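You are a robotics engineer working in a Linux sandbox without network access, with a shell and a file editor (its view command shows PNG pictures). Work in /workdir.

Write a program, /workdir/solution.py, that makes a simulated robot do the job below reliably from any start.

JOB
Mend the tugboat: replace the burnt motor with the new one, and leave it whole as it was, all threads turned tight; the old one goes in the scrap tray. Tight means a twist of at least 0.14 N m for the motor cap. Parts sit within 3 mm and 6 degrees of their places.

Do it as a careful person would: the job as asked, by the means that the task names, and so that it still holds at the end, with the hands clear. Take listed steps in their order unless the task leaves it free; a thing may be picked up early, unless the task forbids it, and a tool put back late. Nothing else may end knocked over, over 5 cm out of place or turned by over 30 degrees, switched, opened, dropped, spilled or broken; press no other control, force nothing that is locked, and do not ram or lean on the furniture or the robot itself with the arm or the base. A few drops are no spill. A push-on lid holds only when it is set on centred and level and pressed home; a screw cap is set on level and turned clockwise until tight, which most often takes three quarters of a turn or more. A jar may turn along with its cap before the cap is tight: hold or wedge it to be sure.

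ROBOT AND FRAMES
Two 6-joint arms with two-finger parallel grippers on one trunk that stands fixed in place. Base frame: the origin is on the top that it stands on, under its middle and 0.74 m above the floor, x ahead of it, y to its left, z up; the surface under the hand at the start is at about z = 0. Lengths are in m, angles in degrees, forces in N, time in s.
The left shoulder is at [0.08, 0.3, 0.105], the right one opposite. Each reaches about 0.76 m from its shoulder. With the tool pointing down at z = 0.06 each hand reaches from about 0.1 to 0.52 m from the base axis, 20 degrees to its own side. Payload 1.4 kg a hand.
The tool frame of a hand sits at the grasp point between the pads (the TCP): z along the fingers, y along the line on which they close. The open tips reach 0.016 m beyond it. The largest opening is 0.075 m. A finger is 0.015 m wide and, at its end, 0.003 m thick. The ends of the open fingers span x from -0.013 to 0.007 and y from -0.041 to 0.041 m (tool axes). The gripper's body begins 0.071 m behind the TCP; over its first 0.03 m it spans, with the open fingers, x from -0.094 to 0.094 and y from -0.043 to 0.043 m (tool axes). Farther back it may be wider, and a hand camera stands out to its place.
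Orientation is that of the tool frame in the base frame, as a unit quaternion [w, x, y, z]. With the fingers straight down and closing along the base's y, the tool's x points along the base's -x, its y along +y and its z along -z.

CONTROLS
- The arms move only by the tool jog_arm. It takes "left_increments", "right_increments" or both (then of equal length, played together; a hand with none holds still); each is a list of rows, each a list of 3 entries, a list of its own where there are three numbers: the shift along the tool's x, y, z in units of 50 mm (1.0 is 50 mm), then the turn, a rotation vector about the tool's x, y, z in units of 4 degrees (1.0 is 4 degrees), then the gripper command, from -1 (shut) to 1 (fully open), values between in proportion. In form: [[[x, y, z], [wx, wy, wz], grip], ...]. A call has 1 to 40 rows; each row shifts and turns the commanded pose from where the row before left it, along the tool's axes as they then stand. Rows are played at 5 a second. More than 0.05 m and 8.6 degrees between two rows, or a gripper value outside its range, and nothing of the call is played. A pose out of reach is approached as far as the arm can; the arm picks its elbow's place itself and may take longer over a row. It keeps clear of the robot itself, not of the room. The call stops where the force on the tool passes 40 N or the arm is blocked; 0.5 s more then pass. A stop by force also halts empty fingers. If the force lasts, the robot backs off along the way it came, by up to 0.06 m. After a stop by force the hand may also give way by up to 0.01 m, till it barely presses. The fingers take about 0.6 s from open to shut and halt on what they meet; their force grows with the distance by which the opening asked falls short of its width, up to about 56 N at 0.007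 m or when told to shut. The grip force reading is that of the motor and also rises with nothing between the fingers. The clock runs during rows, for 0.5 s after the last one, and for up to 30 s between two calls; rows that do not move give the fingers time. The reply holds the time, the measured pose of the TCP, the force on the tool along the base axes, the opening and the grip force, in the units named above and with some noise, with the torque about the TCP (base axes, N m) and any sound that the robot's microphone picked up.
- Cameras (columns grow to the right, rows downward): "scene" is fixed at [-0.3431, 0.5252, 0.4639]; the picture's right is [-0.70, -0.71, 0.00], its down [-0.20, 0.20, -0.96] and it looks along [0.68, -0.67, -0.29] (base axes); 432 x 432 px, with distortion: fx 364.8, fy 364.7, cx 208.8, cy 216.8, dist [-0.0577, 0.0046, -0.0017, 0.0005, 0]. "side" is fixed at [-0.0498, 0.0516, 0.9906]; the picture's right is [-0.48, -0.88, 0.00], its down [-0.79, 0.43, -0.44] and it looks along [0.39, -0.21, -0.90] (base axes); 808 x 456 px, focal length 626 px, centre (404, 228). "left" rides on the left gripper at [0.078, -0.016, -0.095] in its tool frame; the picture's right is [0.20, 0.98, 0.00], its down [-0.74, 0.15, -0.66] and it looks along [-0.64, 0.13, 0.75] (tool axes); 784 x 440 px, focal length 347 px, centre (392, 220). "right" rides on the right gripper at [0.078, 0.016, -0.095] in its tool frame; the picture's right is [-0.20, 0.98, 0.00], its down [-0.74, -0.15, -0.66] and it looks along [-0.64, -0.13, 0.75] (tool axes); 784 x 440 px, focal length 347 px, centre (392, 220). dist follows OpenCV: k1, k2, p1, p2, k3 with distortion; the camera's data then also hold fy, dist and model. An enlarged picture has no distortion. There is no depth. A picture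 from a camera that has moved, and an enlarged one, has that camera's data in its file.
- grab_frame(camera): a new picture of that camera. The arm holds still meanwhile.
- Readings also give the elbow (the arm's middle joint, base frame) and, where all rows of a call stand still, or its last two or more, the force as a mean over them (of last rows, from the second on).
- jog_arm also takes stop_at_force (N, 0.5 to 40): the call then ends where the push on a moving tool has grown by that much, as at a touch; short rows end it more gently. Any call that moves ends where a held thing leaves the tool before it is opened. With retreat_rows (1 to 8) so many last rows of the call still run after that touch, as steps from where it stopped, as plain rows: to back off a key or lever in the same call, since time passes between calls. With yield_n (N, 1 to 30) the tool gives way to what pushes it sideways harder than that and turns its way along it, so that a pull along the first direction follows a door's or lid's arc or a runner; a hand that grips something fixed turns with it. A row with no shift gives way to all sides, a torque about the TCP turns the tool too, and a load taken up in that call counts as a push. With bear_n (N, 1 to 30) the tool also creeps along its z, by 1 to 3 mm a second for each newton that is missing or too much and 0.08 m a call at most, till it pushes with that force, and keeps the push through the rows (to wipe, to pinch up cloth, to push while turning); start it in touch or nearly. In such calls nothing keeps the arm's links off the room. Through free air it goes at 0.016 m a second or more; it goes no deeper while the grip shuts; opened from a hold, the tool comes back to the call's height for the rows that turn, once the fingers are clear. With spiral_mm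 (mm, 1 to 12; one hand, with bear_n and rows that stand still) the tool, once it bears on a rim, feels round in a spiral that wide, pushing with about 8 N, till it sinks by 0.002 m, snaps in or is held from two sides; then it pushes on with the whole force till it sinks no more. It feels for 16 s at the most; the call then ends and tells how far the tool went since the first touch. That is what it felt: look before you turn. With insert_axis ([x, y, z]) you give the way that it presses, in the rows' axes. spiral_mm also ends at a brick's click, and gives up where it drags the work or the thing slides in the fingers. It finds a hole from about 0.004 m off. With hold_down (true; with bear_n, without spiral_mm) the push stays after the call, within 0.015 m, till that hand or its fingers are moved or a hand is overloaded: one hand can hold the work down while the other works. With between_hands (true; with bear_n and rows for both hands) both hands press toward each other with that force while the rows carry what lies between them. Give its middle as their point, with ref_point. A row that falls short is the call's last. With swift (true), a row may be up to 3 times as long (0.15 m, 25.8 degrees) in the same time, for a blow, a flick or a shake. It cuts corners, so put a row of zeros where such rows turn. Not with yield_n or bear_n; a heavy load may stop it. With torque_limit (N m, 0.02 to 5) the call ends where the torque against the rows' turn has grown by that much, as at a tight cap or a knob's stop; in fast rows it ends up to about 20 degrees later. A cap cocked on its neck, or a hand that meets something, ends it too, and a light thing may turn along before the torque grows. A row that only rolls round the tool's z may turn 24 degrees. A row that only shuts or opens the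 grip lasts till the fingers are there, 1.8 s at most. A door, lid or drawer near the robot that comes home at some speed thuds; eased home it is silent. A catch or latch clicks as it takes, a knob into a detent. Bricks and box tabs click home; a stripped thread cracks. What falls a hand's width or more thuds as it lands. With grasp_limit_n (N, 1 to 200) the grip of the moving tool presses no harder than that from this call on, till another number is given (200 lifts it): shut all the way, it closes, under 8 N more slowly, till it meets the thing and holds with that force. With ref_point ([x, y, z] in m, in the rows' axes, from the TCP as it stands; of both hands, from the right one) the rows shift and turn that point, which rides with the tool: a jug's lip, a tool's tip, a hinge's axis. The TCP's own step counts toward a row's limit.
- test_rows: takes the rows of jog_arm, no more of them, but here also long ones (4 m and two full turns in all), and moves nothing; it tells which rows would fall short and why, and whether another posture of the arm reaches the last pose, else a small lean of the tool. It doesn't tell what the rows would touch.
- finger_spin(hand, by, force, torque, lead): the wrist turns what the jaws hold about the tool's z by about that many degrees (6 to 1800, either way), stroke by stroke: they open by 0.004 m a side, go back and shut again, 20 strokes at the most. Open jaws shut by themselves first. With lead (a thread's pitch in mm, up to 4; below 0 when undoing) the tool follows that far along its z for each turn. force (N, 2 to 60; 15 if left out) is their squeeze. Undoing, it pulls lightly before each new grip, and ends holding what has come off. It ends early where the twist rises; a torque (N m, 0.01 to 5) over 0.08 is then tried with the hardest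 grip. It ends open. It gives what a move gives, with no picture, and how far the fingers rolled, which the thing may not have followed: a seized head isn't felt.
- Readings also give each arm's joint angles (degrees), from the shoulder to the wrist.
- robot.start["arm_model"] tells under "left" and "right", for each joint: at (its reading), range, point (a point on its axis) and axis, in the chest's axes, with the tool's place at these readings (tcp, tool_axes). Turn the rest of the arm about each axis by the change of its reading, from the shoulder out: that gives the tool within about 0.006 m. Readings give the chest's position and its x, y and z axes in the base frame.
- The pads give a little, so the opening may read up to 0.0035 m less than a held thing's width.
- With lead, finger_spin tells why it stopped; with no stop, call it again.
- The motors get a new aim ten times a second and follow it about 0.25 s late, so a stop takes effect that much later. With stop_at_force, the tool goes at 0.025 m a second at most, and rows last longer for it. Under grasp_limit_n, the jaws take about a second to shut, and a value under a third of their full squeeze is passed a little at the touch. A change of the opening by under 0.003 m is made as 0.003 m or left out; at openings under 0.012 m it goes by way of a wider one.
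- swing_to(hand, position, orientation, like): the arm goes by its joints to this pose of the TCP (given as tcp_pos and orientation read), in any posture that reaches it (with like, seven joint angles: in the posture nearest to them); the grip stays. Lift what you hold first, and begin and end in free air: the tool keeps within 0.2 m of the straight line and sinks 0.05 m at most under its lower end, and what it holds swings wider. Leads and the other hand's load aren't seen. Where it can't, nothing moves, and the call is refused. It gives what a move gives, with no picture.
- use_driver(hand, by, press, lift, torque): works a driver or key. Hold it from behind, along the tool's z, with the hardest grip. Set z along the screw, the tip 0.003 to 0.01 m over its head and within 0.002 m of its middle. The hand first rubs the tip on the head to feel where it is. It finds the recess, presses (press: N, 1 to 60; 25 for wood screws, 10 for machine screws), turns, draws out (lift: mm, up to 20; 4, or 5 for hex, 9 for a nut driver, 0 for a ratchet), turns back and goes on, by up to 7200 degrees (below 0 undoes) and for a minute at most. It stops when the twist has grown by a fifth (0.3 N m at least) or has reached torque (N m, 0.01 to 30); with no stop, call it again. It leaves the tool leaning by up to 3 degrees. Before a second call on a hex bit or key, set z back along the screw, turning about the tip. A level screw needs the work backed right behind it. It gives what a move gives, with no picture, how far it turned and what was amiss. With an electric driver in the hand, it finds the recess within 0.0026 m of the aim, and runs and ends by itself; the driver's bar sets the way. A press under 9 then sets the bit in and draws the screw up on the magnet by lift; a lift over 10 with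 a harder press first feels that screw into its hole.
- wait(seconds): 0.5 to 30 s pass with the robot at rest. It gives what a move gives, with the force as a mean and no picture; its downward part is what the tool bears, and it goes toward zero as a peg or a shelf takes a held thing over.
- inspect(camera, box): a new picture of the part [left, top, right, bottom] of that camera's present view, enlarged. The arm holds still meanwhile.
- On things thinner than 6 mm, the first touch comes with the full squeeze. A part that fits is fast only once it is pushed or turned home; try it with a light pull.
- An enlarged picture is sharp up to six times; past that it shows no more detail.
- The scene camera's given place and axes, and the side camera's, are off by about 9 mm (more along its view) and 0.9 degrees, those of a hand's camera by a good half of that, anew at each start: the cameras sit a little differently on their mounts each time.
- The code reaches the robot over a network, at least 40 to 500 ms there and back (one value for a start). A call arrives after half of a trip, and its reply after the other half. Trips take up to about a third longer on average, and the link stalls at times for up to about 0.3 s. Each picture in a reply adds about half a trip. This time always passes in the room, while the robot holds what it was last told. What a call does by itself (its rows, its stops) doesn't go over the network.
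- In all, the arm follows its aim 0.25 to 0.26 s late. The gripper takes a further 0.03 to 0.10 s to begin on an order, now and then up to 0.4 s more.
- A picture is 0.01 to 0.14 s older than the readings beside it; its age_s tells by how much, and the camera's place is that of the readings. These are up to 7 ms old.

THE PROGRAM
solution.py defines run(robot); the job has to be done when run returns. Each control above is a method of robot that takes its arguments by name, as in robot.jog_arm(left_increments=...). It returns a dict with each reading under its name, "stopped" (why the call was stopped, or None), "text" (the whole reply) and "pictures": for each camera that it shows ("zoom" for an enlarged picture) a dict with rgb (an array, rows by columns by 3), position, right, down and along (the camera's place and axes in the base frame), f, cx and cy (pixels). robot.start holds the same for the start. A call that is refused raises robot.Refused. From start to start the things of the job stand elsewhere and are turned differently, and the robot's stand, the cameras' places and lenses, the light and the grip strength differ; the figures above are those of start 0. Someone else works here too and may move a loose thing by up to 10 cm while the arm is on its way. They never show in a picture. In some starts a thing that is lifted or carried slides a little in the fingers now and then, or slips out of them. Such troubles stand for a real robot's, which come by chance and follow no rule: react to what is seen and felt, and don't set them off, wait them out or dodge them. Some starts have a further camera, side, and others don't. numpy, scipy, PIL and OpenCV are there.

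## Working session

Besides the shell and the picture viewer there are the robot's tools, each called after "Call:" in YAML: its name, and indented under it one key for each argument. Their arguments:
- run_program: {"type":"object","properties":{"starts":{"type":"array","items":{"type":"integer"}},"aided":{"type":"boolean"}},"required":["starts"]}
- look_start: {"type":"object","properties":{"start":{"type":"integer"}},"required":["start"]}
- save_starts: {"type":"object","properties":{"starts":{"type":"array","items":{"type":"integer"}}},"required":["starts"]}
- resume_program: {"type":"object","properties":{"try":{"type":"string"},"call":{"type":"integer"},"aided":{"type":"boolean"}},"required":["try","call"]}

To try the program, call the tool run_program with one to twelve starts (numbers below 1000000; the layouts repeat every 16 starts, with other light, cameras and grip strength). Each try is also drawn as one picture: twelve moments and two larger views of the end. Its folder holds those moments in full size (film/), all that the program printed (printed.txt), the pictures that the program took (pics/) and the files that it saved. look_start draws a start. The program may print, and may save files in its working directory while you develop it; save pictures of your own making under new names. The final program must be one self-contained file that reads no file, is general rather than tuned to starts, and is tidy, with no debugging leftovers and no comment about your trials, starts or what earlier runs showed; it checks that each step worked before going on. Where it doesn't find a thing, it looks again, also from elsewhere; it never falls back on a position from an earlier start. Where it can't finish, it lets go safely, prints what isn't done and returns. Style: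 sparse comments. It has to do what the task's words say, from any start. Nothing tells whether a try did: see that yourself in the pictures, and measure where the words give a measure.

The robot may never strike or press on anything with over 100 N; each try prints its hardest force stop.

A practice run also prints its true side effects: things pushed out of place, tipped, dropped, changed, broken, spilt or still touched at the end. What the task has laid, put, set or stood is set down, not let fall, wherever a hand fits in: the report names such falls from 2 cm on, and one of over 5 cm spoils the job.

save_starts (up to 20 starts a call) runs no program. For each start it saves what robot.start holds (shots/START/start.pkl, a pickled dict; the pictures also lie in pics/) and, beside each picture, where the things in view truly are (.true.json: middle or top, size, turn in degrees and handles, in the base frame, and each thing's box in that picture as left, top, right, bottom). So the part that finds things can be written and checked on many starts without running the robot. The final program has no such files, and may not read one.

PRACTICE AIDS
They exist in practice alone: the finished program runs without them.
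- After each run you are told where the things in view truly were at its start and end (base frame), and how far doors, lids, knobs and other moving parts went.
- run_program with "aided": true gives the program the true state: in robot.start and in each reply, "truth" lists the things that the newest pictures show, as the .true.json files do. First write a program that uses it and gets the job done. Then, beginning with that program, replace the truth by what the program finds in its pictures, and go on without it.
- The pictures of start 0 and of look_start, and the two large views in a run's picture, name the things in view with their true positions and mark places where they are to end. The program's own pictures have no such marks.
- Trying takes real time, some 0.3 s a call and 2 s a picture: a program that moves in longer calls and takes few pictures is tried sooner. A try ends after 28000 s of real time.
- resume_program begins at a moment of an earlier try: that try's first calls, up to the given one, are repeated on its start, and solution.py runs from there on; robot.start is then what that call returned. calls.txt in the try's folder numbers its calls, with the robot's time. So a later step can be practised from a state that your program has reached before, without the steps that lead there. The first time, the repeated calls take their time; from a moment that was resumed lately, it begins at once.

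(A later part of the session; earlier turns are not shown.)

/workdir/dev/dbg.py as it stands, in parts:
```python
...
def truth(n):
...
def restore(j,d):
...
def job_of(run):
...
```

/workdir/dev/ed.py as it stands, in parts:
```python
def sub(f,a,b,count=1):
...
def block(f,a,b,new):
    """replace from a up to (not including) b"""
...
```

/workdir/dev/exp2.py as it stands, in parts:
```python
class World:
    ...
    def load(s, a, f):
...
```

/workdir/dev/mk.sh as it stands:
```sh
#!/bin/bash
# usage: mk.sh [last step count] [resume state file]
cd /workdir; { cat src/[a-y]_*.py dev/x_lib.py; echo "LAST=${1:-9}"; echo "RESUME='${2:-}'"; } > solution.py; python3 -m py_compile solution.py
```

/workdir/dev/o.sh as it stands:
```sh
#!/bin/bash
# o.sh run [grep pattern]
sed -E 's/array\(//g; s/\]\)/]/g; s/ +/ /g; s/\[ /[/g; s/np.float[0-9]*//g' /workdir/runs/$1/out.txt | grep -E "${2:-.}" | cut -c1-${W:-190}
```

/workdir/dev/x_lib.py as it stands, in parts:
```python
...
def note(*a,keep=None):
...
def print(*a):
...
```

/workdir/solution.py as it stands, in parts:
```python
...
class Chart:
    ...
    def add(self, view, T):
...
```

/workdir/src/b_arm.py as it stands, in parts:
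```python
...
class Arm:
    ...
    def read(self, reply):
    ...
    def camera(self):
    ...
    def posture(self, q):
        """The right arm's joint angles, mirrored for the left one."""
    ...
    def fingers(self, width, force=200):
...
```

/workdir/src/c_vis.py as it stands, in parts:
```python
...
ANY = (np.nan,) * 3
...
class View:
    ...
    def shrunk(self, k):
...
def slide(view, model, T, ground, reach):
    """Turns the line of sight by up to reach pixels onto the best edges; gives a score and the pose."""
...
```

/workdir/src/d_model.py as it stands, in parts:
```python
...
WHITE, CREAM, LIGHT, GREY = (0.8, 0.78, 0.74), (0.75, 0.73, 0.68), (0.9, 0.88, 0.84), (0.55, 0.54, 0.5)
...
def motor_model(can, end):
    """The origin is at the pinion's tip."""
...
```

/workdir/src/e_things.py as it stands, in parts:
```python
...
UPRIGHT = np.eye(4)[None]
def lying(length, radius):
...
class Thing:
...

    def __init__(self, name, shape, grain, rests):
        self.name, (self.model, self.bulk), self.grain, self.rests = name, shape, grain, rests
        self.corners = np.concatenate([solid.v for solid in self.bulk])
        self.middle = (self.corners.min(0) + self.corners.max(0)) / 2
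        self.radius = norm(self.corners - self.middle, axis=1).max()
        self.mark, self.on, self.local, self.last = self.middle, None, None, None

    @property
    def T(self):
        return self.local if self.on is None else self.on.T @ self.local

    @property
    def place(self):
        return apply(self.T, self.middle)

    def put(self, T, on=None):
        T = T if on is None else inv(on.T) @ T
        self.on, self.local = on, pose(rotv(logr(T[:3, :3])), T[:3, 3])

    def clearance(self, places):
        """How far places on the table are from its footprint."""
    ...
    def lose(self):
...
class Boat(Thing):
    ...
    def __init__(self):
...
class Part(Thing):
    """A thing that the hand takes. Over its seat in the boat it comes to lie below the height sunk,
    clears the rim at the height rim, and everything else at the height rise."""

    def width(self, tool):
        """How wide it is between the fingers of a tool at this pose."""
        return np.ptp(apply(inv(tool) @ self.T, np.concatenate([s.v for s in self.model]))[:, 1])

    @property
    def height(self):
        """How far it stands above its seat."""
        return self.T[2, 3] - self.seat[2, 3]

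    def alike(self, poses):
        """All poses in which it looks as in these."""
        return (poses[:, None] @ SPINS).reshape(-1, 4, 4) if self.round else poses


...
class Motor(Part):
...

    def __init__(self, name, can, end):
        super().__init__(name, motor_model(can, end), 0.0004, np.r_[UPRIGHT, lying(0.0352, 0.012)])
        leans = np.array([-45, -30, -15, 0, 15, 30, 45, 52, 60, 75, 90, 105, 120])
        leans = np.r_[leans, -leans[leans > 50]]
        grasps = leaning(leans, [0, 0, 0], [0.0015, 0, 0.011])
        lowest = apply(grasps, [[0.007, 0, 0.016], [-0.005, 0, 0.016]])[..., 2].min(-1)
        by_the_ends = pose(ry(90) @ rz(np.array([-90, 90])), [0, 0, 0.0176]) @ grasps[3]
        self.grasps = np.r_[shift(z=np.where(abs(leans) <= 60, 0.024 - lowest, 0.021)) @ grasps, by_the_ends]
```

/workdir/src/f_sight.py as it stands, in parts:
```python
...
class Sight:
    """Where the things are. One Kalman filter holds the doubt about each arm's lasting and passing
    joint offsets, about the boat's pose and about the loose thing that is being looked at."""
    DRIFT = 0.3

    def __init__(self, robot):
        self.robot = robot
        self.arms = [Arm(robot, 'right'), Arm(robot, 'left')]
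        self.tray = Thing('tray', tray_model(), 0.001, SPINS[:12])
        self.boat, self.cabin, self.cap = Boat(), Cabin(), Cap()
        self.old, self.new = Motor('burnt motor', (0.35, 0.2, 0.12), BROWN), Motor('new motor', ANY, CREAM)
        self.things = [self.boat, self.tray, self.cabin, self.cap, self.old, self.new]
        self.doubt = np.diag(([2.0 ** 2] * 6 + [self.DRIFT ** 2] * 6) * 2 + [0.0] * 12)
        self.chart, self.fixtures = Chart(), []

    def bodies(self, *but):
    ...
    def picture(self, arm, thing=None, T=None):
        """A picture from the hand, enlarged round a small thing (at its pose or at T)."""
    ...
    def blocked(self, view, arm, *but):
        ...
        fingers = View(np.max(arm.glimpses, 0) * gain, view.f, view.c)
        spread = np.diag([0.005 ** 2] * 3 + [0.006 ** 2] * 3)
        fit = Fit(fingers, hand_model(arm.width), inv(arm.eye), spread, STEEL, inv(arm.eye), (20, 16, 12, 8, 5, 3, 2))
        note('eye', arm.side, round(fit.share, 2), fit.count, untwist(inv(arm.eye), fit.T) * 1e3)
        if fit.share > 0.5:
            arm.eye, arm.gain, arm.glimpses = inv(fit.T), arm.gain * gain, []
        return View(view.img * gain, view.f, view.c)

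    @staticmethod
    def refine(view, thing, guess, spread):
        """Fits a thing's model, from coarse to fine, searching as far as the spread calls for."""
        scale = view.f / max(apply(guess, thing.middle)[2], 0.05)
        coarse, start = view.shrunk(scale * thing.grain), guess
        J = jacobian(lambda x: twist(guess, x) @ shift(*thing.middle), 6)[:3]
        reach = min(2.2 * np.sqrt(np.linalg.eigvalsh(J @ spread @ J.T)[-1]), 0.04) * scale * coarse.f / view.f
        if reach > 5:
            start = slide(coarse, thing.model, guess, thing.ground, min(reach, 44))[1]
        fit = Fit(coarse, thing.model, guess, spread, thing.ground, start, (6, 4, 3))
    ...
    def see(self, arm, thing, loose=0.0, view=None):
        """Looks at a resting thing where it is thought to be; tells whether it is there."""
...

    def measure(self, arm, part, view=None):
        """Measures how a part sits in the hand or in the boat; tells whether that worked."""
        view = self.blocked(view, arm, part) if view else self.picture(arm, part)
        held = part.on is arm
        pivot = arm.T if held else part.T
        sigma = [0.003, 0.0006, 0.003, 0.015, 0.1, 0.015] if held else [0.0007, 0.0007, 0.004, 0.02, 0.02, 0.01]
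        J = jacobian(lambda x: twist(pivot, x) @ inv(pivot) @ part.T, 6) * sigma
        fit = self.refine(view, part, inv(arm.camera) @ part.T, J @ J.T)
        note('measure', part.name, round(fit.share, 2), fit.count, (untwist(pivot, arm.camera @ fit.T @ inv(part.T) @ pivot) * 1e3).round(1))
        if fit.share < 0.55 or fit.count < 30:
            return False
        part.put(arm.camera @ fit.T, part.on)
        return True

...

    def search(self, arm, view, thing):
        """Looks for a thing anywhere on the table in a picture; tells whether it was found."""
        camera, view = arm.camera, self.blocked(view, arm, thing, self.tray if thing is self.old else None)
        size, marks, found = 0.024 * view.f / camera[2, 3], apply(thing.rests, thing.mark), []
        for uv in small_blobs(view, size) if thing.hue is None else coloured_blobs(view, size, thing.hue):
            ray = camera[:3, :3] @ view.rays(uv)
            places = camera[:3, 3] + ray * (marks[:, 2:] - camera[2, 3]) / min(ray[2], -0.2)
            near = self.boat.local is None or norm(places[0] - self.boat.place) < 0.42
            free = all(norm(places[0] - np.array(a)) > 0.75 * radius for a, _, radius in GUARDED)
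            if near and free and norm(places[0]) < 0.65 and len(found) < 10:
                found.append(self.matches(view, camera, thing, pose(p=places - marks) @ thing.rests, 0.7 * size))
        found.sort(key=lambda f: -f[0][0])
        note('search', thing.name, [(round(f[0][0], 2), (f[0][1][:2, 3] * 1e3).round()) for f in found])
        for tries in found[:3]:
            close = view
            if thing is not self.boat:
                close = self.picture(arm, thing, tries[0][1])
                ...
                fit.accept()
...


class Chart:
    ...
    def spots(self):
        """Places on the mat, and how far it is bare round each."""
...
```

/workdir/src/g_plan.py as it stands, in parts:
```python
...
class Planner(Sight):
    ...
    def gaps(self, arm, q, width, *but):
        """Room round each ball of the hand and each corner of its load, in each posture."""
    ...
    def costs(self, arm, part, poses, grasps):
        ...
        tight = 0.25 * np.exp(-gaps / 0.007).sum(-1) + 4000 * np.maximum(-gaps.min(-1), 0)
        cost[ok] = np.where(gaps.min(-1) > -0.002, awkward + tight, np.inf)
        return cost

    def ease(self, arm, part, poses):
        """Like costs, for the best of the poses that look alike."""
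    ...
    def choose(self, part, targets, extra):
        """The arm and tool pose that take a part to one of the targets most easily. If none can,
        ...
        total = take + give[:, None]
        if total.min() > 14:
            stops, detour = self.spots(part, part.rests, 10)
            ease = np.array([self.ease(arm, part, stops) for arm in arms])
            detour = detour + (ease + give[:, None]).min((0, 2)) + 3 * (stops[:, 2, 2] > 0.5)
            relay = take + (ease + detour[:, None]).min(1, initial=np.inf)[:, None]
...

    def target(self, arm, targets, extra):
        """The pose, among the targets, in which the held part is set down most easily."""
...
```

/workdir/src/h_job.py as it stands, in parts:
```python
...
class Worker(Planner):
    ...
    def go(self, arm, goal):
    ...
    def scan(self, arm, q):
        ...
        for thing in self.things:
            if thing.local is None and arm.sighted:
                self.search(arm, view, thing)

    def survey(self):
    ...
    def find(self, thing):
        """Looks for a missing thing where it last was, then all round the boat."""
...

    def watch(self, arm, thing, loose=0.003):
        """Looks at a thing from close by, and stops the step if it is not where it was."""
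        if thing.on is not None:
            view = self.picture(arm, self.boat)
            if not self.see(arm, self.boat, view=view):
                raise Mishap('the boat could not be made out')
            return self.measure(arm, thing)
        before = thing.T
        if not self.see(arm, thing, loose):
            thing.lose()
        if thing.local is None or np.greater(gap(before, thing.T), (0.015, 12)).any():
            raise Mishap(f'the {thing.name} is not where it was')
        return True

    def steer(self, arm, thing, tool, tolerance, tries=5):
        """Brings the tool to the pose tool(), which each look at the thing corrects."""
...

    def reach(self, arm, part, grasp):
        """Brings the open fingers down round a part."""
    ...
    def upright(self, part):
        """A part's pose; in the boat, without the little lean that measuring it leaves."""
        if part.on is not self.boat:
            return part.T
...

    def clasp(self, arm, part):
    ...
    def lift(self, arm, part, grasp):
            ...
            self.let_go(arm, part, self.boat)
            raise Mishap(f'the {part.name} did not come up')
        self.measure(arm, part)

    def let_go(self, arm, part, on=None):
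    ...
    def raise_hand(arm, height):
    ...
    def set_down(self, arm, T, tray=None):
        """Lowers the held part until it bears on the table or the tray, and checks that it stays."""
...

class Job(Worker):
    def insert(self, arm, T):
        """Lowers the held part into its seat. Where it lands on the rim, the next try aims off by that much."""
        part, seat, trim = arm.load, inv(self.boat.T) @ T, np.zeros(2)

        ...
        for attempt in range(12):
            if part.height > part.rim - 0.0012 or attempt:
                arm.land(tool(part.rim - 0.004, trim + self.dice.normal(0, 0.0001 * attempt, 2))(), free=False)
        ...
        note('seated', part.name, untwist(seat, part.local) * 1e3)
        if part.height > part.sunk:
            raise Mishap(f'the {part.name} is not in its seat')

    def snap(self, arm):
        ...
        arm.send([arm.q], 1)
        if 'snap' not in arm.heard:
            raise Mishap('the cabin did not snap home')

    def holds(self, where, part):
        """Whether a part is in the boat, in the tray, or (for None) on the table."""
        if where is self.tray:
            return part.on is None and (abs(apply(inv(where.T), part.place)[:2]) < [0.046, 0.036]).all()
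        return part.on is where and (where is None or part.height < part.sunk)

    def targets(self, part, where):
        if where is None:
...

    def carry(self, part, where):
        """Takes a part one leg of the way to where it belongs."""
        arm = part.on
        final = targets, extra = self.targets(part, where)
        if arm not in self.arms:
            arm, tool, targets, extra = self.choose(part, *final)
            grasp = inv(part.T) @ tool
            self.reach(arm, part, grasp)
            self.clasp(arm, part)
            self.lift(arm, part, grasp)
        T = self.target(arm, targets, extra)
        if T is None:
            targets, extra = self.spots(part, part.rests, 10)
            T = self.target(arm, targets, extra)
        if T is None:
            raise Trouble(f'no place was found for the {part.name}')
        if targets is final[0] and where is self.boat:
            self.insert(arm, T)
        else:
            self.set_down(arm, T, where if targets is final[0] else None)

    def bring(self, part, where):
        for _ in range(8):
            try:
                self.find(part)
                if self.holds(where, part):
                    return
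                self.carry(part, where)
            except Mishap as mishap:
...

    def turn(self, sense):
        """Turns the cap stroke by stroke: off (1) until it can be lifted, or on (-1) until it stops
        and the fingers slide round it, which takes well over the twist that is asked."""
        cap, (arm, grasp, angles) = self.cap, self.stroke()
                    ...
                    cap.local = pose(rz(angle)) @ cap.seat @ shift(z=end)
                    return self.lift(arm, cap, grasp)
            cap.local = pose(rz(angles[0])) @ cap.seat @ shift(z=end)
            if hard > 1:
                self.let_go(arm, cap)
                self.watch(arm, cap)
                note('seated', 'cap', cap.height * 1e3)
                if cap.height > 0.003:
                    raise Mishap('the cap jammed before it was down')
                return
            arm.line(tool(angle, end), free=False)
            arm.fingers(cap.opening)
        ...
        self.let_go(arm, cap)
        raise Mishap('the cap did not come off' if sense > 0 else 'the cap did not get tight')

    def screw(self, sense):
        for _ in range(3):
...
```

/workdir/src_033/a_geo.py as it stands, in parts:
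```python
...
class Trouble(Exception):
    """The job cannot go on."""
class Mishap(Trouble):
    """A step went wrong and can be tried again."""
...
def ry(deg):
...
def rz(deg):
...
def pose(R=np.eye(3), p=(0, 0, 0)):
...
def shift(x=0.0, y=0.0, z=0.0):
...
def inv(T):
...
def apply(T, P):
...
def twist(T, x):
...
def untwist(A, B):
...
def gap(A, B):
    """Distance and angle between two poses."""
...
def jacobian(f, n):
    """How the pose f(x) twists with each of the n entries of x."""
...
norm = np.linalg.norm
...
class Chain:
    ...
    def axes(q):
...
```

```bash
cd /workdir; for r in 037_start{64,66,68,73,75,76,77,78}; do echo $r; W=150 dev/o.sh $r "insert|seated" | sed -E 's/TRUE [0-9]+//' | cut -c1-130 | awk '{printf "   %s\n",$0}'; done | sed -E 's/ \[0\.[0-9]+, 0\.[0-9]+\]$//' | head -120
```

```text
037_start64
   [247] insert new motor [0. 0.] [2.9 -0.28] 13.2 [-1.3 -2. 4.4]  [0.297, -0.163, 0.077] 1
   [250] insert new motor [-2.03 0.2 ] [-0.51 -0.17] 5.1 [-1.7 -4.4 1.9]  [0.297, -0.16, 0.068] 0
   [253] insert new motor lowered 0.5 [-2.8 -1.9 2.8]  [0.297, -0.16, 0.064] 0
   [257] seated new motor [-0.14 0.19 -1.19 0.63 -21.14 -2.36]  [0.297, -0.16, 0.063] 0
   [280] insert cap [0. 0.] [0.44 -0.79] 6.6 [1.4 -2.5 5.7]  [0.297, -0.16, 0.077] 0
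   [283] insert cap lowered 6.2 [4.6 -0.3 11.4]  [0.297, -0.16, 0.077] 0
   [287] seated cap [0.22 1.01 6.75 -1.01 0.84 -1.23]  [0.297, -0.16, 0.077] 0
   [385] seated cap 0.6671173232853032  [0.297, -0.16, 0.071] 0
   [410] insert cabin [0. 0.] [-0.34 0.02] 1.6 [1.1 -2.2 2.7]  [0.297, -0.16, 0.082] 0
   [413] insert cabin lowered 0.9 [1.7 -1.1 8. ]  [0.297, -0.16, 0.081] 0
   [423] seated cabin [-0.64 -0.21 -0.65 -5.48 -1.95 -2.76]  [0.297, -0.16, 0.08] 0
037_start66
   [171] insert new motor [0. 0.] [-1. -0.51] 9.3 [-2.4 -1.6 2.9]  [0.217, 0.132, 0.072] 1
   [174] insert new motor lowered 0.9 [-0.4 -1.7 9.4]  [0.217, 0.132, 0.063] 1
   [178] seated new motor [-1.17 0.7 0.31 3.18 6.5 0.55]  [0.217, 0.132, 0.063] 0
   [202] insert cap [0. 0.] [0.73 0.74] 11.5 [-2. -0.5 8.4]  [0.218, 0.132, 0.082] 4
   [205] insert cap [-0.51 -0.52] [-0.45 0.09] 6.3 [-0.1 -0.4 7.2]  [0.217, 0.132, 0.077] 0
   [208] insert cap lowered 6.9 [1.2 -0.3 9. ]  [0.217, 0.132, 0.077] 0
   [212] seated cap [-1.33 0.52 6.78 3.9 25.7 16.79]  [0.217, 0.132, 0.077] 0
   [313] seated cap 0.49781722270254847  [0.217, 0.132, 0.071] 0
   [341] insert cabin [0. 0.] [-0.68 0.96] 5.2 [-2.2 1.1 8.8]  [0.217, 0.134, 0.085] 1
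   [344] insert cabin [0.47 -0.67] [-0.09 -0.65] 1.3 [-1.8 -1.3 4.5]  [0.217, 0.132, 0.081] 0
   [347] insert cabin lowered 1.1 [-1.7 -0.8 7.4]  [0.217, 0.132, 0.081] 0
   [357] seated cabin [0.29 -0.43 -0.58 -9.95 5.74 1.44]  [0.217, 0.132, 0.08] 0
037_start68
   [216] insert new motor [0. 0.] [-0.32 -0. ] 9.9 [0.3 -0.6 2.8]  [0.397, -0.01, 0.074] 1
   [219] insert new motor lowered 1.8 [-0.4 -1.9 3.7]  [0.397, -0.01, 0.064] 1
   [223] seated new motor [1.11 0.23 -1.35 6.76 -5.76 9.22]  [0.397, -0.01, 0.063] 0
   [257] insert cap [0. 0.] [1.39 -0.06] 13.6 [-1.3 -1.8 3.3]  [0.397, -0.012, 0.084] 3
   [260] insert cap [-0.97 0.04] [0.53 1.23] 11.6 [0.3 -1.6 2.8]  [0.398, -0.011, 0.082] 2
   [263] insert cap [-1.16 -0.39] [0.5 1.26] 10.9 [3.1 -3.6 6.8]  [0.398, -0.011, 0.081] 2
   [266] insert cap [-1.31 -0.77] [0.67 0.87] 11.0 [-0.2 -3.4 6.4]  [0.398, -0.011, 0.081] 2
   [269] insert cap [-1.51 -1.03] [-0.61 -0.45] 6.4 [3.2 -2.6 3.9]  [0.397, -0.01, 0.077] 0
   [272] insert cap lowered 6.4 [0. -2. 5.]  [0.397, -0.01, 0.077] 0
   [276] seated cap [-0.58 0.85 6.91 5.83 0.78 0.32]  [0.397, -0.01, 0.077] 0
   [393] seated cap 0.7633562433987038  [0.397, -0.01, 0.071] 0
   [422] insert cabin [0. 0.] [0.18 -0.42] 1.7 [1.5 -2. 3. ]  [0.397, -0.01, 0.082] 0
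   [425] insert cabin lowered 0.9 [3.8 -3.7 7.1]  [0.397, -0.01, 0.081] 0
   [434] seated cabin [0.75 -0.5 -0.89 -9.7 6.56 4.58]  [0.397, -0.01, 0.08] 0
037_start73
   [187] insert new motor [0. 0.] [-0.85 -0.76] 8.6 [-0.5 -0.4 3.8]  [0.347, 0.04, 0.071] 0
   [190] insert new motor lowered 0.7 [-0.7 -1.6 6.5]  [0.347, 0.04, 0.063] 1
   [194] seated new motor [-0.57 0.35 0.44 2.77 3.48 2.3 ]  [0.347, 0.04, 0.063] 0
   [219] insert cap [0. 0.] [0.18 0.57] 10.8 [-1.1 -1.5 7.1]  [0.349, 0.039, 0.081] 1
   [222] insert cap [-0.13 -0.4 ] [0.31 0.81] 10.5 [-0.2 -2.3 8.1]  [0.349, 0.039, 0.081] 0
   [225] insert cap [-0.23 -0.69] [0.72 0.81] 10.4 [3.5 -3.2 10.3]  [0.349, 0.039, 0.08] 0
   [228] insert cap [-0.45 -0.93] [0.77 0.86] 10.8 [0.2 -1.3 7.3]  [0.349, 0.039, 0.081] 1
   [231] insert cap [-0.68 -1.19] [-0.25 -0.59] 7.4 [-1.3 -0.9 3.6]  [0.347, 0.04, 0.077] 0
   [234] insert cap lowered 6.5 [1.4 -3.5 10.1]  [0.347, 0.04, 0.077] 0
   [238] seated cap [-1.06 0.3 6.65 6.58 4.29 -1.71]  [0.347, 0.04, 0.077] 0
   [354] seated cap 0.5982376091955357  [0.347, 0.04, 0.071] 0
   [376] insert cabin [0. 0.] [0.57 -0.06] 2.2 [-1.3 -0.9 3.2]  [0.347, 0.04, 0.082] 1
   [379] insert cabin lowered 1.2 [0.4 -1.3 6.6]  [0.347, 0.04, 0.081] 1
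   [388] seated cabin [0.64 -0.35 -0.75 -5.32 1.87 0.62]  [0.347, 0.04, 0.08] 0
037_start75
   [240] insert new motor [0. 0.] [-0.78 1.71] 14.4 [1.7 -0.9 4.9]  [0.4, -0.008, 0.077] 1
   [243] insert new motor [0.55 -1.19] [-1.23 1.87] 14.3 [1.6 -0.2 6.6]  [0.4, -0.008, 0.077] 1
   [246] insert new motor [0.97 -1.85] [-2.75 2.79] 14.4 [3.2 0.8 6.4]  [0.401, -0.006, 0.077] 2
   [249] insert new motor [1.8 -2.68] [0.22 -0.45] 10.6 [1. -0.5 3.6]  [0.396, -0.01, 0.073] 1
   [252] insert new motor lowered -0.0 [4.4 2.6 9.3]  [0.397, -0.01, 0.063] 1
   [256] seated new motor [0.42 0.4 -0.09 7.53 -2.62 -1.6 ]  [0.397, -0.01, 0.063] 0
   [286] insert cap [0. 0.] [0.3 0.14] 7.8 [2.8 0.5 2.7]  [0.397, -0.01, 0.078] 2
   [289] insert cap lowered 6.2 [3.5 1. 7.8]  [0.397, -0.01, 0.077] 0
   [293] seated cap [-0.1 0.8 6.59 -1.52 -1.34 -12.04]  [0.397, -0.01, 0.077] 0
   [402] seated cap 0.45406942999005884  [0.397, -0.01, 0.071] 0
   [449] insert cabin [0. 0.] [1.32 0.57] 3.8 [2.5 -0.1 6.6]  [0.398, -0.012, 0.085] 1
   [452] insert cabin lowered 3.8 [5.3 2.6 9.5]  [0.398, -0.012, 0.085] 1
   [455] insert cabin [-0.92 -0.4 ] [-0.81 0.46] 3.4 [1. -0.7 2.2]  [0.398, -0.01, 0.084] 1
   [458] insert cabin lowered 0.5 [1.9 -0.8 5.2]  [0.397, -0.01, 0.081] 0
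   [468] seated cabin [-0.37 -0.43 -0.74 -8.51 -2.9 -6.63]  [0.397, -0.01, 0.08] 0
037_start76
   [203] insert new motor [0. 0.] [-0.11 -0.68] 6.6 [0.8 -2.8 3.1]  [0.397, 0.09, 0.069] 0
   [206] insert new motor lowered 0.6 [1.6 -2. 6.8]  [0.397, 0.09, 0.063] 0
   [210] seated new motor [-0. 0.52 -0.02 1.24 -8.13 -2.04]  [0.397, 0.09, 0.063] 0
   [232] insert cap [0. 0.] [-0.86 -0.5 ] 6.6 [-1.9 -0.1 5.2]  [0.397, 0.09, 0.077] 0
   [235] insert cap lowered 6.5 [-0.2 -0.4 8. ]  [0.397, 0.09, 0.077] 0
   [239] seated cap [-0.15 1.19 6.91 23.4 -11.13 5.13]  [0.397, 0.09, 0.077] 0
   [364] seated cap 0.5776396296791053  [0.397, 0.09, 0.071] 0
   [386] insert cabin [0. 0.] [0.34 -0.62] 1.3 [-1.1 0.5 5.1]  [0.397, 0.091, 0.082] 1
   [389] insert cabin lowered 1.3 [5.7 -3.9 11.7]  [0.397, 0.09, 0.081] 1
   [397] seated cabin [0.71 -0.25 -0.95 -7.63 6.6 4.75]  [0.397, 0.09, 0.08] 0
037_start77
   [188] insert new motor [0. 0.] [3.06 1.41] 13.3 [0.4 -1.4 3. ]  [0.4, 0.092, 0.079] 3
   [191] insert new motor [-2.1 -0.99] [-3.98 0.35] 7.0 [-0.4 -1.3 3. ]  [0.399, 0.095, 0.077] 9
   [194] insert new motor lowered 5.7 [0.1 -1. 3.7]  [0.399, 0.092, 0.077] 8
   [198] seated new motor [0.48 0.57 5.73 18.12 -24.86 -5.16]  [0.395, 0.088, 0.072] 48
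   [230] insert new motor [0. 0.] [0.12 -0.12] 12.6 [-4.1 0.2 5.3]  [0.398, 0.09, 0.075] 1
   [233] insert new motor [-0.09 0.08] [-0.16 -0.35] 12.6 [-0.5 0.3 5.4]  [0.397, 0.09, 0.075] 1
   [236] insert new motor [-0.03 0.21] [2.44 1.66] 14.6 [-1.1 -1.1 6.7]  [0.4, 0.087, 0.077] 1
   [239] insert new motor [-0.76 -0.29] [0.07 -0.27] 13.1 [-2.3 -0.7 5.3]  [0.398, 0.089, 0.075] 1
   [242] insert new motor [-0.78 -0.21] [-0.02 -0.46] 12.6 [-2.9 1.2 2.1]  [0.397, 0.09, 0.075] 1
   [245] insert new motor [-0.78 -0.07] [2.93 1.28] 14.7 [-0.5 -1.8 4.7]  [0.4, 0.086, 0.077] 1
   [248] insert new motor [-1.66 -0.46] [0.25 -0.17] 13.6 [-2.3 -0.1 6. ]  [0.398, 0.089, 0.076] 1
   [251] insert new motor [-1.73 -0.41] [-1.95 2.98] 14.7 [-0.9 -0.8 5.3]  [0.401, 0.091, 0.077] 1
   [254] insert new motor [-1.15 -1.3 ] [-0.2 0.21] 13.8 [-1.7 -1.2 5.9]  [0.398, 0.089, 0.076] 1
   [257] insert new motor [-1.09 -1.36] [-0.82 -1.45] 10.4 [-1.5 -0.9 2. ]  [0.397, 0.09, 0.073] 1
   [260] insert new motor lowered 6.0 [1.8 -1.1 10.9]  [0.397, 0.09, 0.068] 1
   [264] seated new motor [-0.2 0.78 0.4 1.57 -1.73 0.71]  [0.397, 0.09, 0.063] 0
   [293] insert cap [0. 0.] [1.97 0.32] 10.7 [-0.1 -1.5 6.9]  [0.398, 0.087, 0.081] 1
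   [296] insert cap [-1.38 -0.23] [-0.62 -0.46] 6.6 [-0.1 -0.3 5.6]  [0.397, 0.09, 0.077] 0
   [299] insert cap lowered 6.5 [-0.3 -1.3 7.1]  [0.397, 0.09, 0.077] 0
   [303] seated cap [-0.67 1.27 7.07 4.42 12.07 1.01]  [0.397, 0.09, 0.077] 0
   [410] seated cap 0.6616114185347342  [0.397, 0.09, 0.071] 0
   [432] insert cabin [0. 0.] [0.38 -0.14] 2.4 [-0.3 -0.5 3.2]  [0.397, 0.09, 0.083] 0
   [435] insert cabin lowered 0.8 [0.7 -1.3 6.6]  [0.397, 0.09, 0.081] 0
   [444] seated cabin [0.94 -0.39 -0.93 -6.43 2.25 0.14]  [0.397, 0.09, 0.08] 0
037_start78
   [179] insert new motor [0. 0.] [-0.47 1.4 ] 11.4 [2. -0.2 3.1]  [0.298, -0.11, 0.075] 1
   [182] insert new motor lowered 10.9 [-4.2 -1.2 6.9]  [0.297, -0.11, 0.075] 4
   [185] insert new motor [0.33 -0.98] [0.22 1.04] 11.0 [1.1 0.2 4. ]  [0.297, -0.11, 0.075] 1
   [188] insert new motor lowered -0.3 [1.1 0.4 3.4]  [0.297, -0.11, 0.064] 2
   [192] seated new motor [-1.02 0.3 -0.95 2.7 4.99 -3.02]  [0.297, -0.11, 0.063] 0
   [216] insert cap [0. 0.] [-1.28 0.38] 10.2 [0.7 -0.8 7.2]  [0.297, -0.108, 0.08] 1
   [219] insert cap [0.9 -0.26] [0.44 -0.17] 6.3 [1.3 -2.2 6.1]  [0.297, -0.11, 0.077] 0
   [222] insert cap lowered 6.3 [1.3 -2. 9. ]  [0.297, -0.11, 0.077] 0
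   [226] seated cap [-0.47 0.89 6.54 7.35 3.51 3.79]  [0.297, -0.11, 0.077] 0
   [324] seated cap 0.5836521793740335  [0.297, -0.11, 0.071] 0
   [353] insert cabin [0. 0.] [-0.29 -0.37] 1.6 [0.3 -2.1 1.8]  [0.297, -0.11, 0.082] 0
   [356] insert cabin lowered 0.9 [3.3 -0.9 8.8]  [0.297, -0.11, 0.081] 0
```

```bash
cd /workdir; rm -rf src_037; cp -r src src_037; python3 - <<'E'
exec(open('dev/ed.py').read())
block('f_sight.py','    def measure(self','    @staticmethod\n    def matches','''    def shifted(self, arm, view, part, T, pivot, sigma):
        """Fits a part that may have moved from T by about sigma, along and about the pivot's axes."""
        J = jacobian(lambda x: twist(pivot, x) @ inv(pivot) @ T, 6) * sigma
        return self.refine(view, part, inv(arm.camera) @ T, J @ J.T)

    def measure(self, arm, part, view=None):
        """Measures how a part sits in the hand or on the boat; tells whether it is there."""
        view = self.blocked(view, arm, part) if view else self.picture(arm, part)
        held = part.on is arm
        pivot = arm.T if held else part.T
        sigma = self.IN_HAND if held else self.IN_SEAT if part.straight else self.ASKEW
        fit = self.shifted(arm, view, part, part.T, pivot, sigma)
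        if held and fit.share < 0.55:
            turned = arm.T @ pose(ry(np.arange(-36, 37, 12))) @ part.local
            fits = [self.shifted(arm, view, part, T, pivot, sigma * [2, 1, 2, 1, 1, 1]) for T in turned]
            fit = max([fit] + [f for f in fits if f.share > 0.6], key=lambda f: f.share)
        note('measure', part.name, round(fit.share, 2), fit.count, (untwist(pivot, arm.camera @ fit.T @ inv(part.T) @ pivot) * 1e3).round(1))
        if fit.share > 0.55 and fit.count >= 30:
            part.put(arm.camera @ fit.T, part.on)
        return fit.share > 0.4

''')
sub('f_sight.py','''    DRIFT = 0.3
''','''    DRIFT = 0.3
    IN_HAND = np.array([0.003, 0.0006, 0.003, 0.015, 0.1, 0.015])
    IN_SEAT = np.array([0.0007, 0.0007, 0.004, 0.02, 0.02, 0.01])
    ASKEW = np.array([0.004, 0.004, 0.004, 0.12, 0.12, 0.12])
''')
sub('e_things.py','''    def alike(self''','''    @property
    def straight(self):
        """On the boat: whether it stands upright over its seat."""
        return norm(self.local[:2, 3]) < 0.004 and self.local[2, 2] > 0.99

    def alike(self''')
E
R=$(cd runs; ls -d 033_* 034_* 037_* | grep -v start48); for p in new cap cabin old; do python3 dev/w2.py $p $R | grep -E "^n |X|start7[357]"; done
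```

```text
037_start73 new 172:1/1 175:1/1 178:0/1 181:0/1 184:0/1 187:0/1 190:-1/1
037_start75 new 228:1/1 231:0/1 234:-1/1 237:-1/1 240:-0/1 243:-0/1 246:-1/1 249:0/1 252:0/0
037_start77 new 173:-5/-1 176:-5/-4 179:-4/-4 182:-3/-7 185:-3/-8 188:4/-3 191:-7/-7 194:-7/-8
037_start77 new 218:-1/2 221:0/1 224:-1/1 227:-1/1 230:-0/1 233:-1/1 236:-0/1 239:-0/1 242:-1/1 245:-1/1 248:-1/1 251:-0/1 254:-1/1 257:-1/1
n 138 ok 1.0 tilt rms 1.4 z rms 1.93 >3deg 6 >2.5mm 15
037_start73 cap 133:0/0 136:0/-0
037_start73 cap 204:1/1 207:-0/1 210:-1/1 213:-0/0 216:-1/1 219:-0/0 222:1/0 225:1/1 228:-0/0 231:0/1 234:1/0
037_start75 cap 176:1/-1 179:1/2
037_start75 cap 268:1/3 271:-1/1 274:-0/0 277:0/1 280:-0/1 283:-2/1 286:-2/1 289:0/0
037_start77 cap 132:2/2 135:-3/2
037_start77 cap 278:0/1 281:-1/1 284:-2/1 287:-3/1 290:-1/1 293:-1/0 296:2/0 299:2/0
n 136 ok 1.0 tilt rms 1.14 z rms 0.76 >3deg 2 >2.5mm 0
037_start73 cabin 45:0/0 48:-0/2
037_start73 cabin 364:1/3 367:0/-0 370:0/0 373:-1/0 376:-1/0 379:-0/0
037_start75 cabin 54:-0/0 57:-0/1
037_start75 cabin 414:1/2 417:1/0 420:0/-1 423:0/-0 426:1/-0 429:0/0 434:-0/0 437:1/-0 440:0/-0 443:0/-0 446:0/-1 449:-1/-1 452:-1/-1 455:-1/-0
037_start77 cabin 38:0/1 41:-0/-0
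037_start77 cabin 420:-0/0 423:-0/0 426:-1/-0 429:0/0 432:0/-0 435:0/0
n 110 ok 1.0 tilt rms 0.43 z rms 0.37 >3deg 0 >2.5mm 0
037_start73 old 154:0/1 157:-0/4
037_start75 old 200:0/1 203:0/3
037_start77 old 153:-0/2 156:-0/2
n 16 ok 1.0 tilt rms 0.64 z rms 1.36 >3deg 0 >2.5mm 0
```

```bash
cd /workdir; python3 - <<'E'
exec(open('dev/ed.py').read())
# planner
sub('g_plan.py','''        cost[ok] = np.where(gaps.min(-1) > -0.002, awkward + tight, np.inf)
        return cost
''','''        cost[ok] = np.where(gaps.min(-1) > -0.002, awkward + tight, np.inf)
        sight = apply(inv(shift(*part.middle)) @ grasps, arm.eye[:3, 3])
        return cost + part.end_on * np.exp(-(np.arccos(abs(sight[:, 2]) / norm(sight, axis=1)) / 0.3) ** 2)
''')
sub('g_plan.py','if total.min() > 14:','if total.min() > 7:')
sub('g_plan.py','.min((0, 2)) + 3 * (stops[:, 2, 2] > 0.5)','.min((0, 2)) + 3 + 3 * (stops[:, 2, 2] > 0.5)')
sub('e_things.py','''    clears the rim at the height rim, and everything else at the height rise."""
''','''    clears the rim at the height rim, and everything else at the height rise. A shiny one is hard to
    measure along its axis, which end_on weighs."""
    end_on = 0
''')
sub('e_things.py','''    def __init__(self, name, can, end):
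        super().__init__(name, motor_model(can, end), 0.0004, np.r_[UPRIGHT, lying(0.0352, 0.012)])
''','''    def __init__(self, name, can, end, end_on=0):
        super().__init__(name, motor_model(can, end), 0.0004, np.r_[UPRIGHT, lying(0.0352, 0.012)])
        self.end_on = end_on
''')
sub('f_sight.py',"Motor('new motor', ANY, CREAM)","Motor('new motor', ANY, CREAM, 8)")
# seat search
sub('f_sight.py','''    def search(self, arm, view, thing):
        """Looks for a thing anywhere on the table in a picture; tells whether it was found."""
''','''    def search_seat(self, arm, part):
        """Looks for a part that has fallen back onto its seat, straight or askew; tells whether it was found."""
        seat, middle = self.boat.T @ part.seat, shift(*part.middle)
        turns = [rz(a) @ ry(tilt) for a in range(0, 360, 30) for tilt in (20, 45, 75)] if part.round else rz([-20, 20])
        poses = [seat, *(seat @ shift(z=part.rim) @ middle @ pose(np.r_[[np.eye(3)], turns]) @ inv(middle))]
        view = self.picture(arm, part, seat)
        coarse = view.shrunk(view.f / norm(arm.camera[:3, 3] - seat[:3, 3]) * part.grain * 1.5)
        slid = [slide(coarse, part.model, inv(arm.camera) @ T, ANY, 16) for T in poses]
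        poses = poses[:2] + [arm.camera @ T for _, T in sorted(slid, key=lambda s: -s[0])[:6]]
        fit = max((self.shifted(arm, view, part, T, T @ middle, self.ASKEW) for T in poses), key=lambda f: f.share)
        note('seat?', part.name, round(fit.share, 2), fit.count, (untwist(seat, arm.camera @ fit.T) * 1e3).round())
        if fit.share > 0.6 and fit.count > 40:
            part.put(arm.camera @ fit.T, self.boat)
        return part.local is not None

    def search(self, arm, view, thing):
        """Looks for a thing anywhere on the table in a picture; tells whether it was found."""
''')
sub('h_job.py','''            if thing.local is None and arm.sighted:
                self.search(arm, view, thing)
''','''            if thing.local is None and arm.sighted and not self.search(arm, view, thing):
                if thing.last is not None and norm((thing.last - self.boat.place)[:2]) < 0.06:
                    self.search_seat(arm, thing)
''')
block('h_job.py','    def watch(self','    def steer','''    def watch(self, arm, thing, loose=0.003):
        """Looks at a thing from close by, and stops the step if it is not where it was."""
        before = thing.T
        if thing.on is not None and not self.see(arm, self.boat):
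            raise Mishap('the boat could not be made out')
        there = self.see(arm, thing, loose) if thing.on is None else self.measure(arm, thing)
        if not there and thing.on is not arm:
            thing.lose()
        if not there or thing.on is None and np.greater(gap(before, thing.T), (0.015, 12)).any():
            raise Mishap(f'the {thing.name} is not where it was')

''')
sub('h_job.py','''        """A part's pose; in the boat, without the little lean that measuring it leaves."""
        if part.on is not self.boat:''','''        """A part's pose; over its seat, without the little lean that measuring it leaves."""
        if part.on is not self.boat or not part.straight:''')
sub('h_job.py','''            raise Mishap(f'the {part.name} did not come up')
        self.measure(arm, part)
''','''            raise Mishap(f'the {part.name} did not come up')
''')
sub('h_job.py','part.rim - 0.0012','part.rim - 0.0007',2)
sub('h_job.py','''        if part.height > part.sunk:
            raise Mishap(f'the {part.name} is not in its seat')
''','''        if not self.holds(self.boat, part):
            raise Mishap(f'the {part.name} is not in its seat')
''')
sub('h_job.py','''        if 'snap' not in arm.heard:
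            raise''','''        self.snapped = 'snap' in arm.heard
        if not self.snapped:
            raise''')
sub('h_job.py','''class Job(Worker):
''','''class Job(Worker):
    snapped = False

''')
block('h_job.py','    def holds(self','    def targets','''    def holds(self, where, part):
        """Whether a part is in the boat, in the tray, or (for None) on the table."""
        if where is self.boat:
            return part.on is where and part.straight and part.height < part.sunk and (part is not self.cabin or self.snapped)
        return part.on is None and (where is None or (abs(apply(inv(where.T), part.place)[:2]) < [0.046, 0.036]).all())

''')
block('h_job.py','    def carry(self','    def turn(self','''    def carry(self, part, where):
        """Takes a part one leg of the way to where it belongs; tells whether it was there already."""
        if self.holds(where, part):
            return True
        arm = part.on
        final = targets, extra = self.targets(part, where)
        if arm not in self.arms:
            arm, tool, targets, extra = self.choose(part, *final)
            grasp = inv(part.T) @ tool
            self.reach(arm, part, grasp)
            self.clasp(arm, part)
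            self.lift(arm, part, grasp)
        T = self.target(arm, targets, extra) if self.measure(arm, part) else None
        if T is None:
            self.put_aside(arm)
        elif targets is final[0] and where is self.boat:
            self.insert(arm, T)
        else:
            self.set_down(arm, T, where if targets is final[0] else None)
        return False

    def put_aside(self, arm):
        T = self.target(arm, *self.spots(arm.load, arm.load.rests, 10))
        if T is None:
            raise Trouble(f'no place was found for the {arm.load.name}')
        self.set_down(arm, T)

''')
sub('h_job.py','''        and the fingers slide round it, which takes well over the twist that is asked."""''','''        and the fingers slide round it, which takes well over the twist that is asked. Tells whether it is down."""''')
sub('h_job.py','''                    return self.lift(arm, cap, grasp)
''','''                    self.lift(arm, cap, grasp)
                    return False
''')
sub('h_job.py','''                if cap.height > 0.003:
                    raise Mishap('the cap jammed before it was down')
                return
''','''                return cap.height < 0.003
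''')
sub('h_job.py','''        self.let_go(arm, cap)
        raise Mishap('the cap did not come off\'''','''        raise Mishap('the cap did not come off\'''')
block('h_job.py','    def screw(self',None,'''    def take_cap_off(self):
        if self.cap.on is self.boat and self.cap.straight:
            self.turn(1)
        return self.carry(self.cap, None)

    def screw_cap_on(self):
        """A cap that jams on its way down is taken off, to be set on anew."""
        return self.carry(self.cap, self.boat) and (self.turn(-1) or self.turn(1))

    def persist(self, part, action):
        """Repeats an action, finding its part again where need be, until it tells that it is done."""
        for _ in range(10):
            try:
                self.find(part)
                if action():
                    return
            except Mishap as mishap:
                print(f'Trying again: {mishap}.')
                if not self.busy.load:
                    self.busy.fingers(part.opening)
                self.raise_hand(self.busy, part.rise)
        raise Trouble(f'the {part.name} gave too much trouble')

    def bring(self, part, where):
        self.persist(part, lambda: self.carry(part, where))

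    def leave(self):
        """Sets down what is still held and takes the hand away."""
        if self.busy and self.busy.load:
            self.put_aside(self.busy)
        if self.busy:
            self.go(self.busy, self.busy.posture(self.PARK))

    def steps(self):
        return [('find the boat, the tray and the new motor', self.survey),
                ('take the cabin off', lambda: self.bring(self.cabin, None)),
                ('take the cap off', lambda: self.persist(self.cap, self.take_cap_off)),
                ('put the burnt motor in the tray', lambda: self.bring(self.old, self.tray)),
                ('put the new motor in', lambda: self.bring(self.new, self.boat)),
                ('screw the cap on tight', lambda: self.persist(self.cap, self.screw_cap_on)),
                ('put the cabin back', lambda: self.bring(self.cabin, self.boat))]


def run(robot):
    job = Job(robot)
    left = job.steps()
    try:
        while left:
            note('STEP', left[0][0])
            left[0][1]()
            left.pop(0)
        print('The tugboat is mended.')
    except (Trouble, robot.Refused) as trouble:
        print(f'Stopped: {trouble}. Not done: ' + '; '.join(name for name, _ in left) + '.')
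    try:
        job.leave()
    except (Trouble, robot.Refused) as trouble:
        print(f'The hands could not be taken away: {trouble}.')
''')
E
cat > dev/w3.py <<'E'
import sys; exec(open('/workdir/dev/dbg.py').read())
for run in sys.argv[1:]:
    j=job_of(run)
    for f in glob.glob(f'/workdir/runs/{run}/state*.pkl'):
        d=pickle.load(open(f,'rb'))
        if d['step']=='put the new motor in': break
    restore(j,d); print(run,end=' '); t=time.time()
    j.choose(j.new,*j.targets(j.new,j.boat))
E
python3 dev/w3.py 037_start64 034_start49 033_start39 034_start58 037_start77 037_start78 037_start66 037_start68 037_start73 037_start75 037_start76 034_start53 034_start56 033_start35 033_start38
```

```text
037_start64 choose new motor right 12 17 7.3 0.8 250
034_start49 choose new motor right 0 10 8.7 0.9 250
033_start39 choose new motor right 1 19 9.4 2.1 250
034_start58 choose new motor left 12 14 2.8 1.7 1
037_start77 choose new motor right 12 14 3.3 2.2 1
037_start78 choose new motor right 0 8 5.2 2.2 1
037_start66 choose new motor left 21 2 1.0 0.3 1
037_start68 choose new motor right 7 0 2.0 1.1 1
037_start73 choose new motor left 20 1 1.2 0.5 1
037_start75 choose new motor right 4 1 1.2 0.5 1
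037_start76 choose new motor left 20 2 1.0 0.2 1
034_start53 choose new motor left 23 1 1.1 0.4 1
034_start56 choose new motor right 10 0 9.7 8.9 1
033_start35 choose new motor left 1 1 1.2 0.5 1
033_start38 choose new motor right 3 1 1.1 0.4 1
```

```bash
cd /workdir; cat > dev/e31.py <<'E'

_J2=Job
class Job(_J2):
    dropped=set()
    def lift(s,arm,part,grasp):
        key=(part.name,part.on is s.boat)
        super().lift(arm,part,grasp)
        if key not in s.dropped:
            s.dropped.add(key); note('DROP',key)
            arm.fingers(arm.width+0.006); arm.fingers(0,part.force)
    def find(s,thing):
        was=thing.local is None
        try: super().find(thing)
        finally:
            if was and thing.last is not None:
                t=[v for k,v in _G.truth.items() if thing.name in k]
                note('FOUND',thing.name,None if thing.local is None else (thing.place*1e3,np.degrees(np.arccos(np.clip(thing.T[2,2],-1,1))).round(),thing.on is s.boat),'TRUE',t and (t[0]['n'],t[0].get('centre'),t[0].get('tilt')))
E
dev/mk.sh; cat dev/e31.py >> solution.py; python3 -m py_compile solution.py
```

```text
(no output)
```

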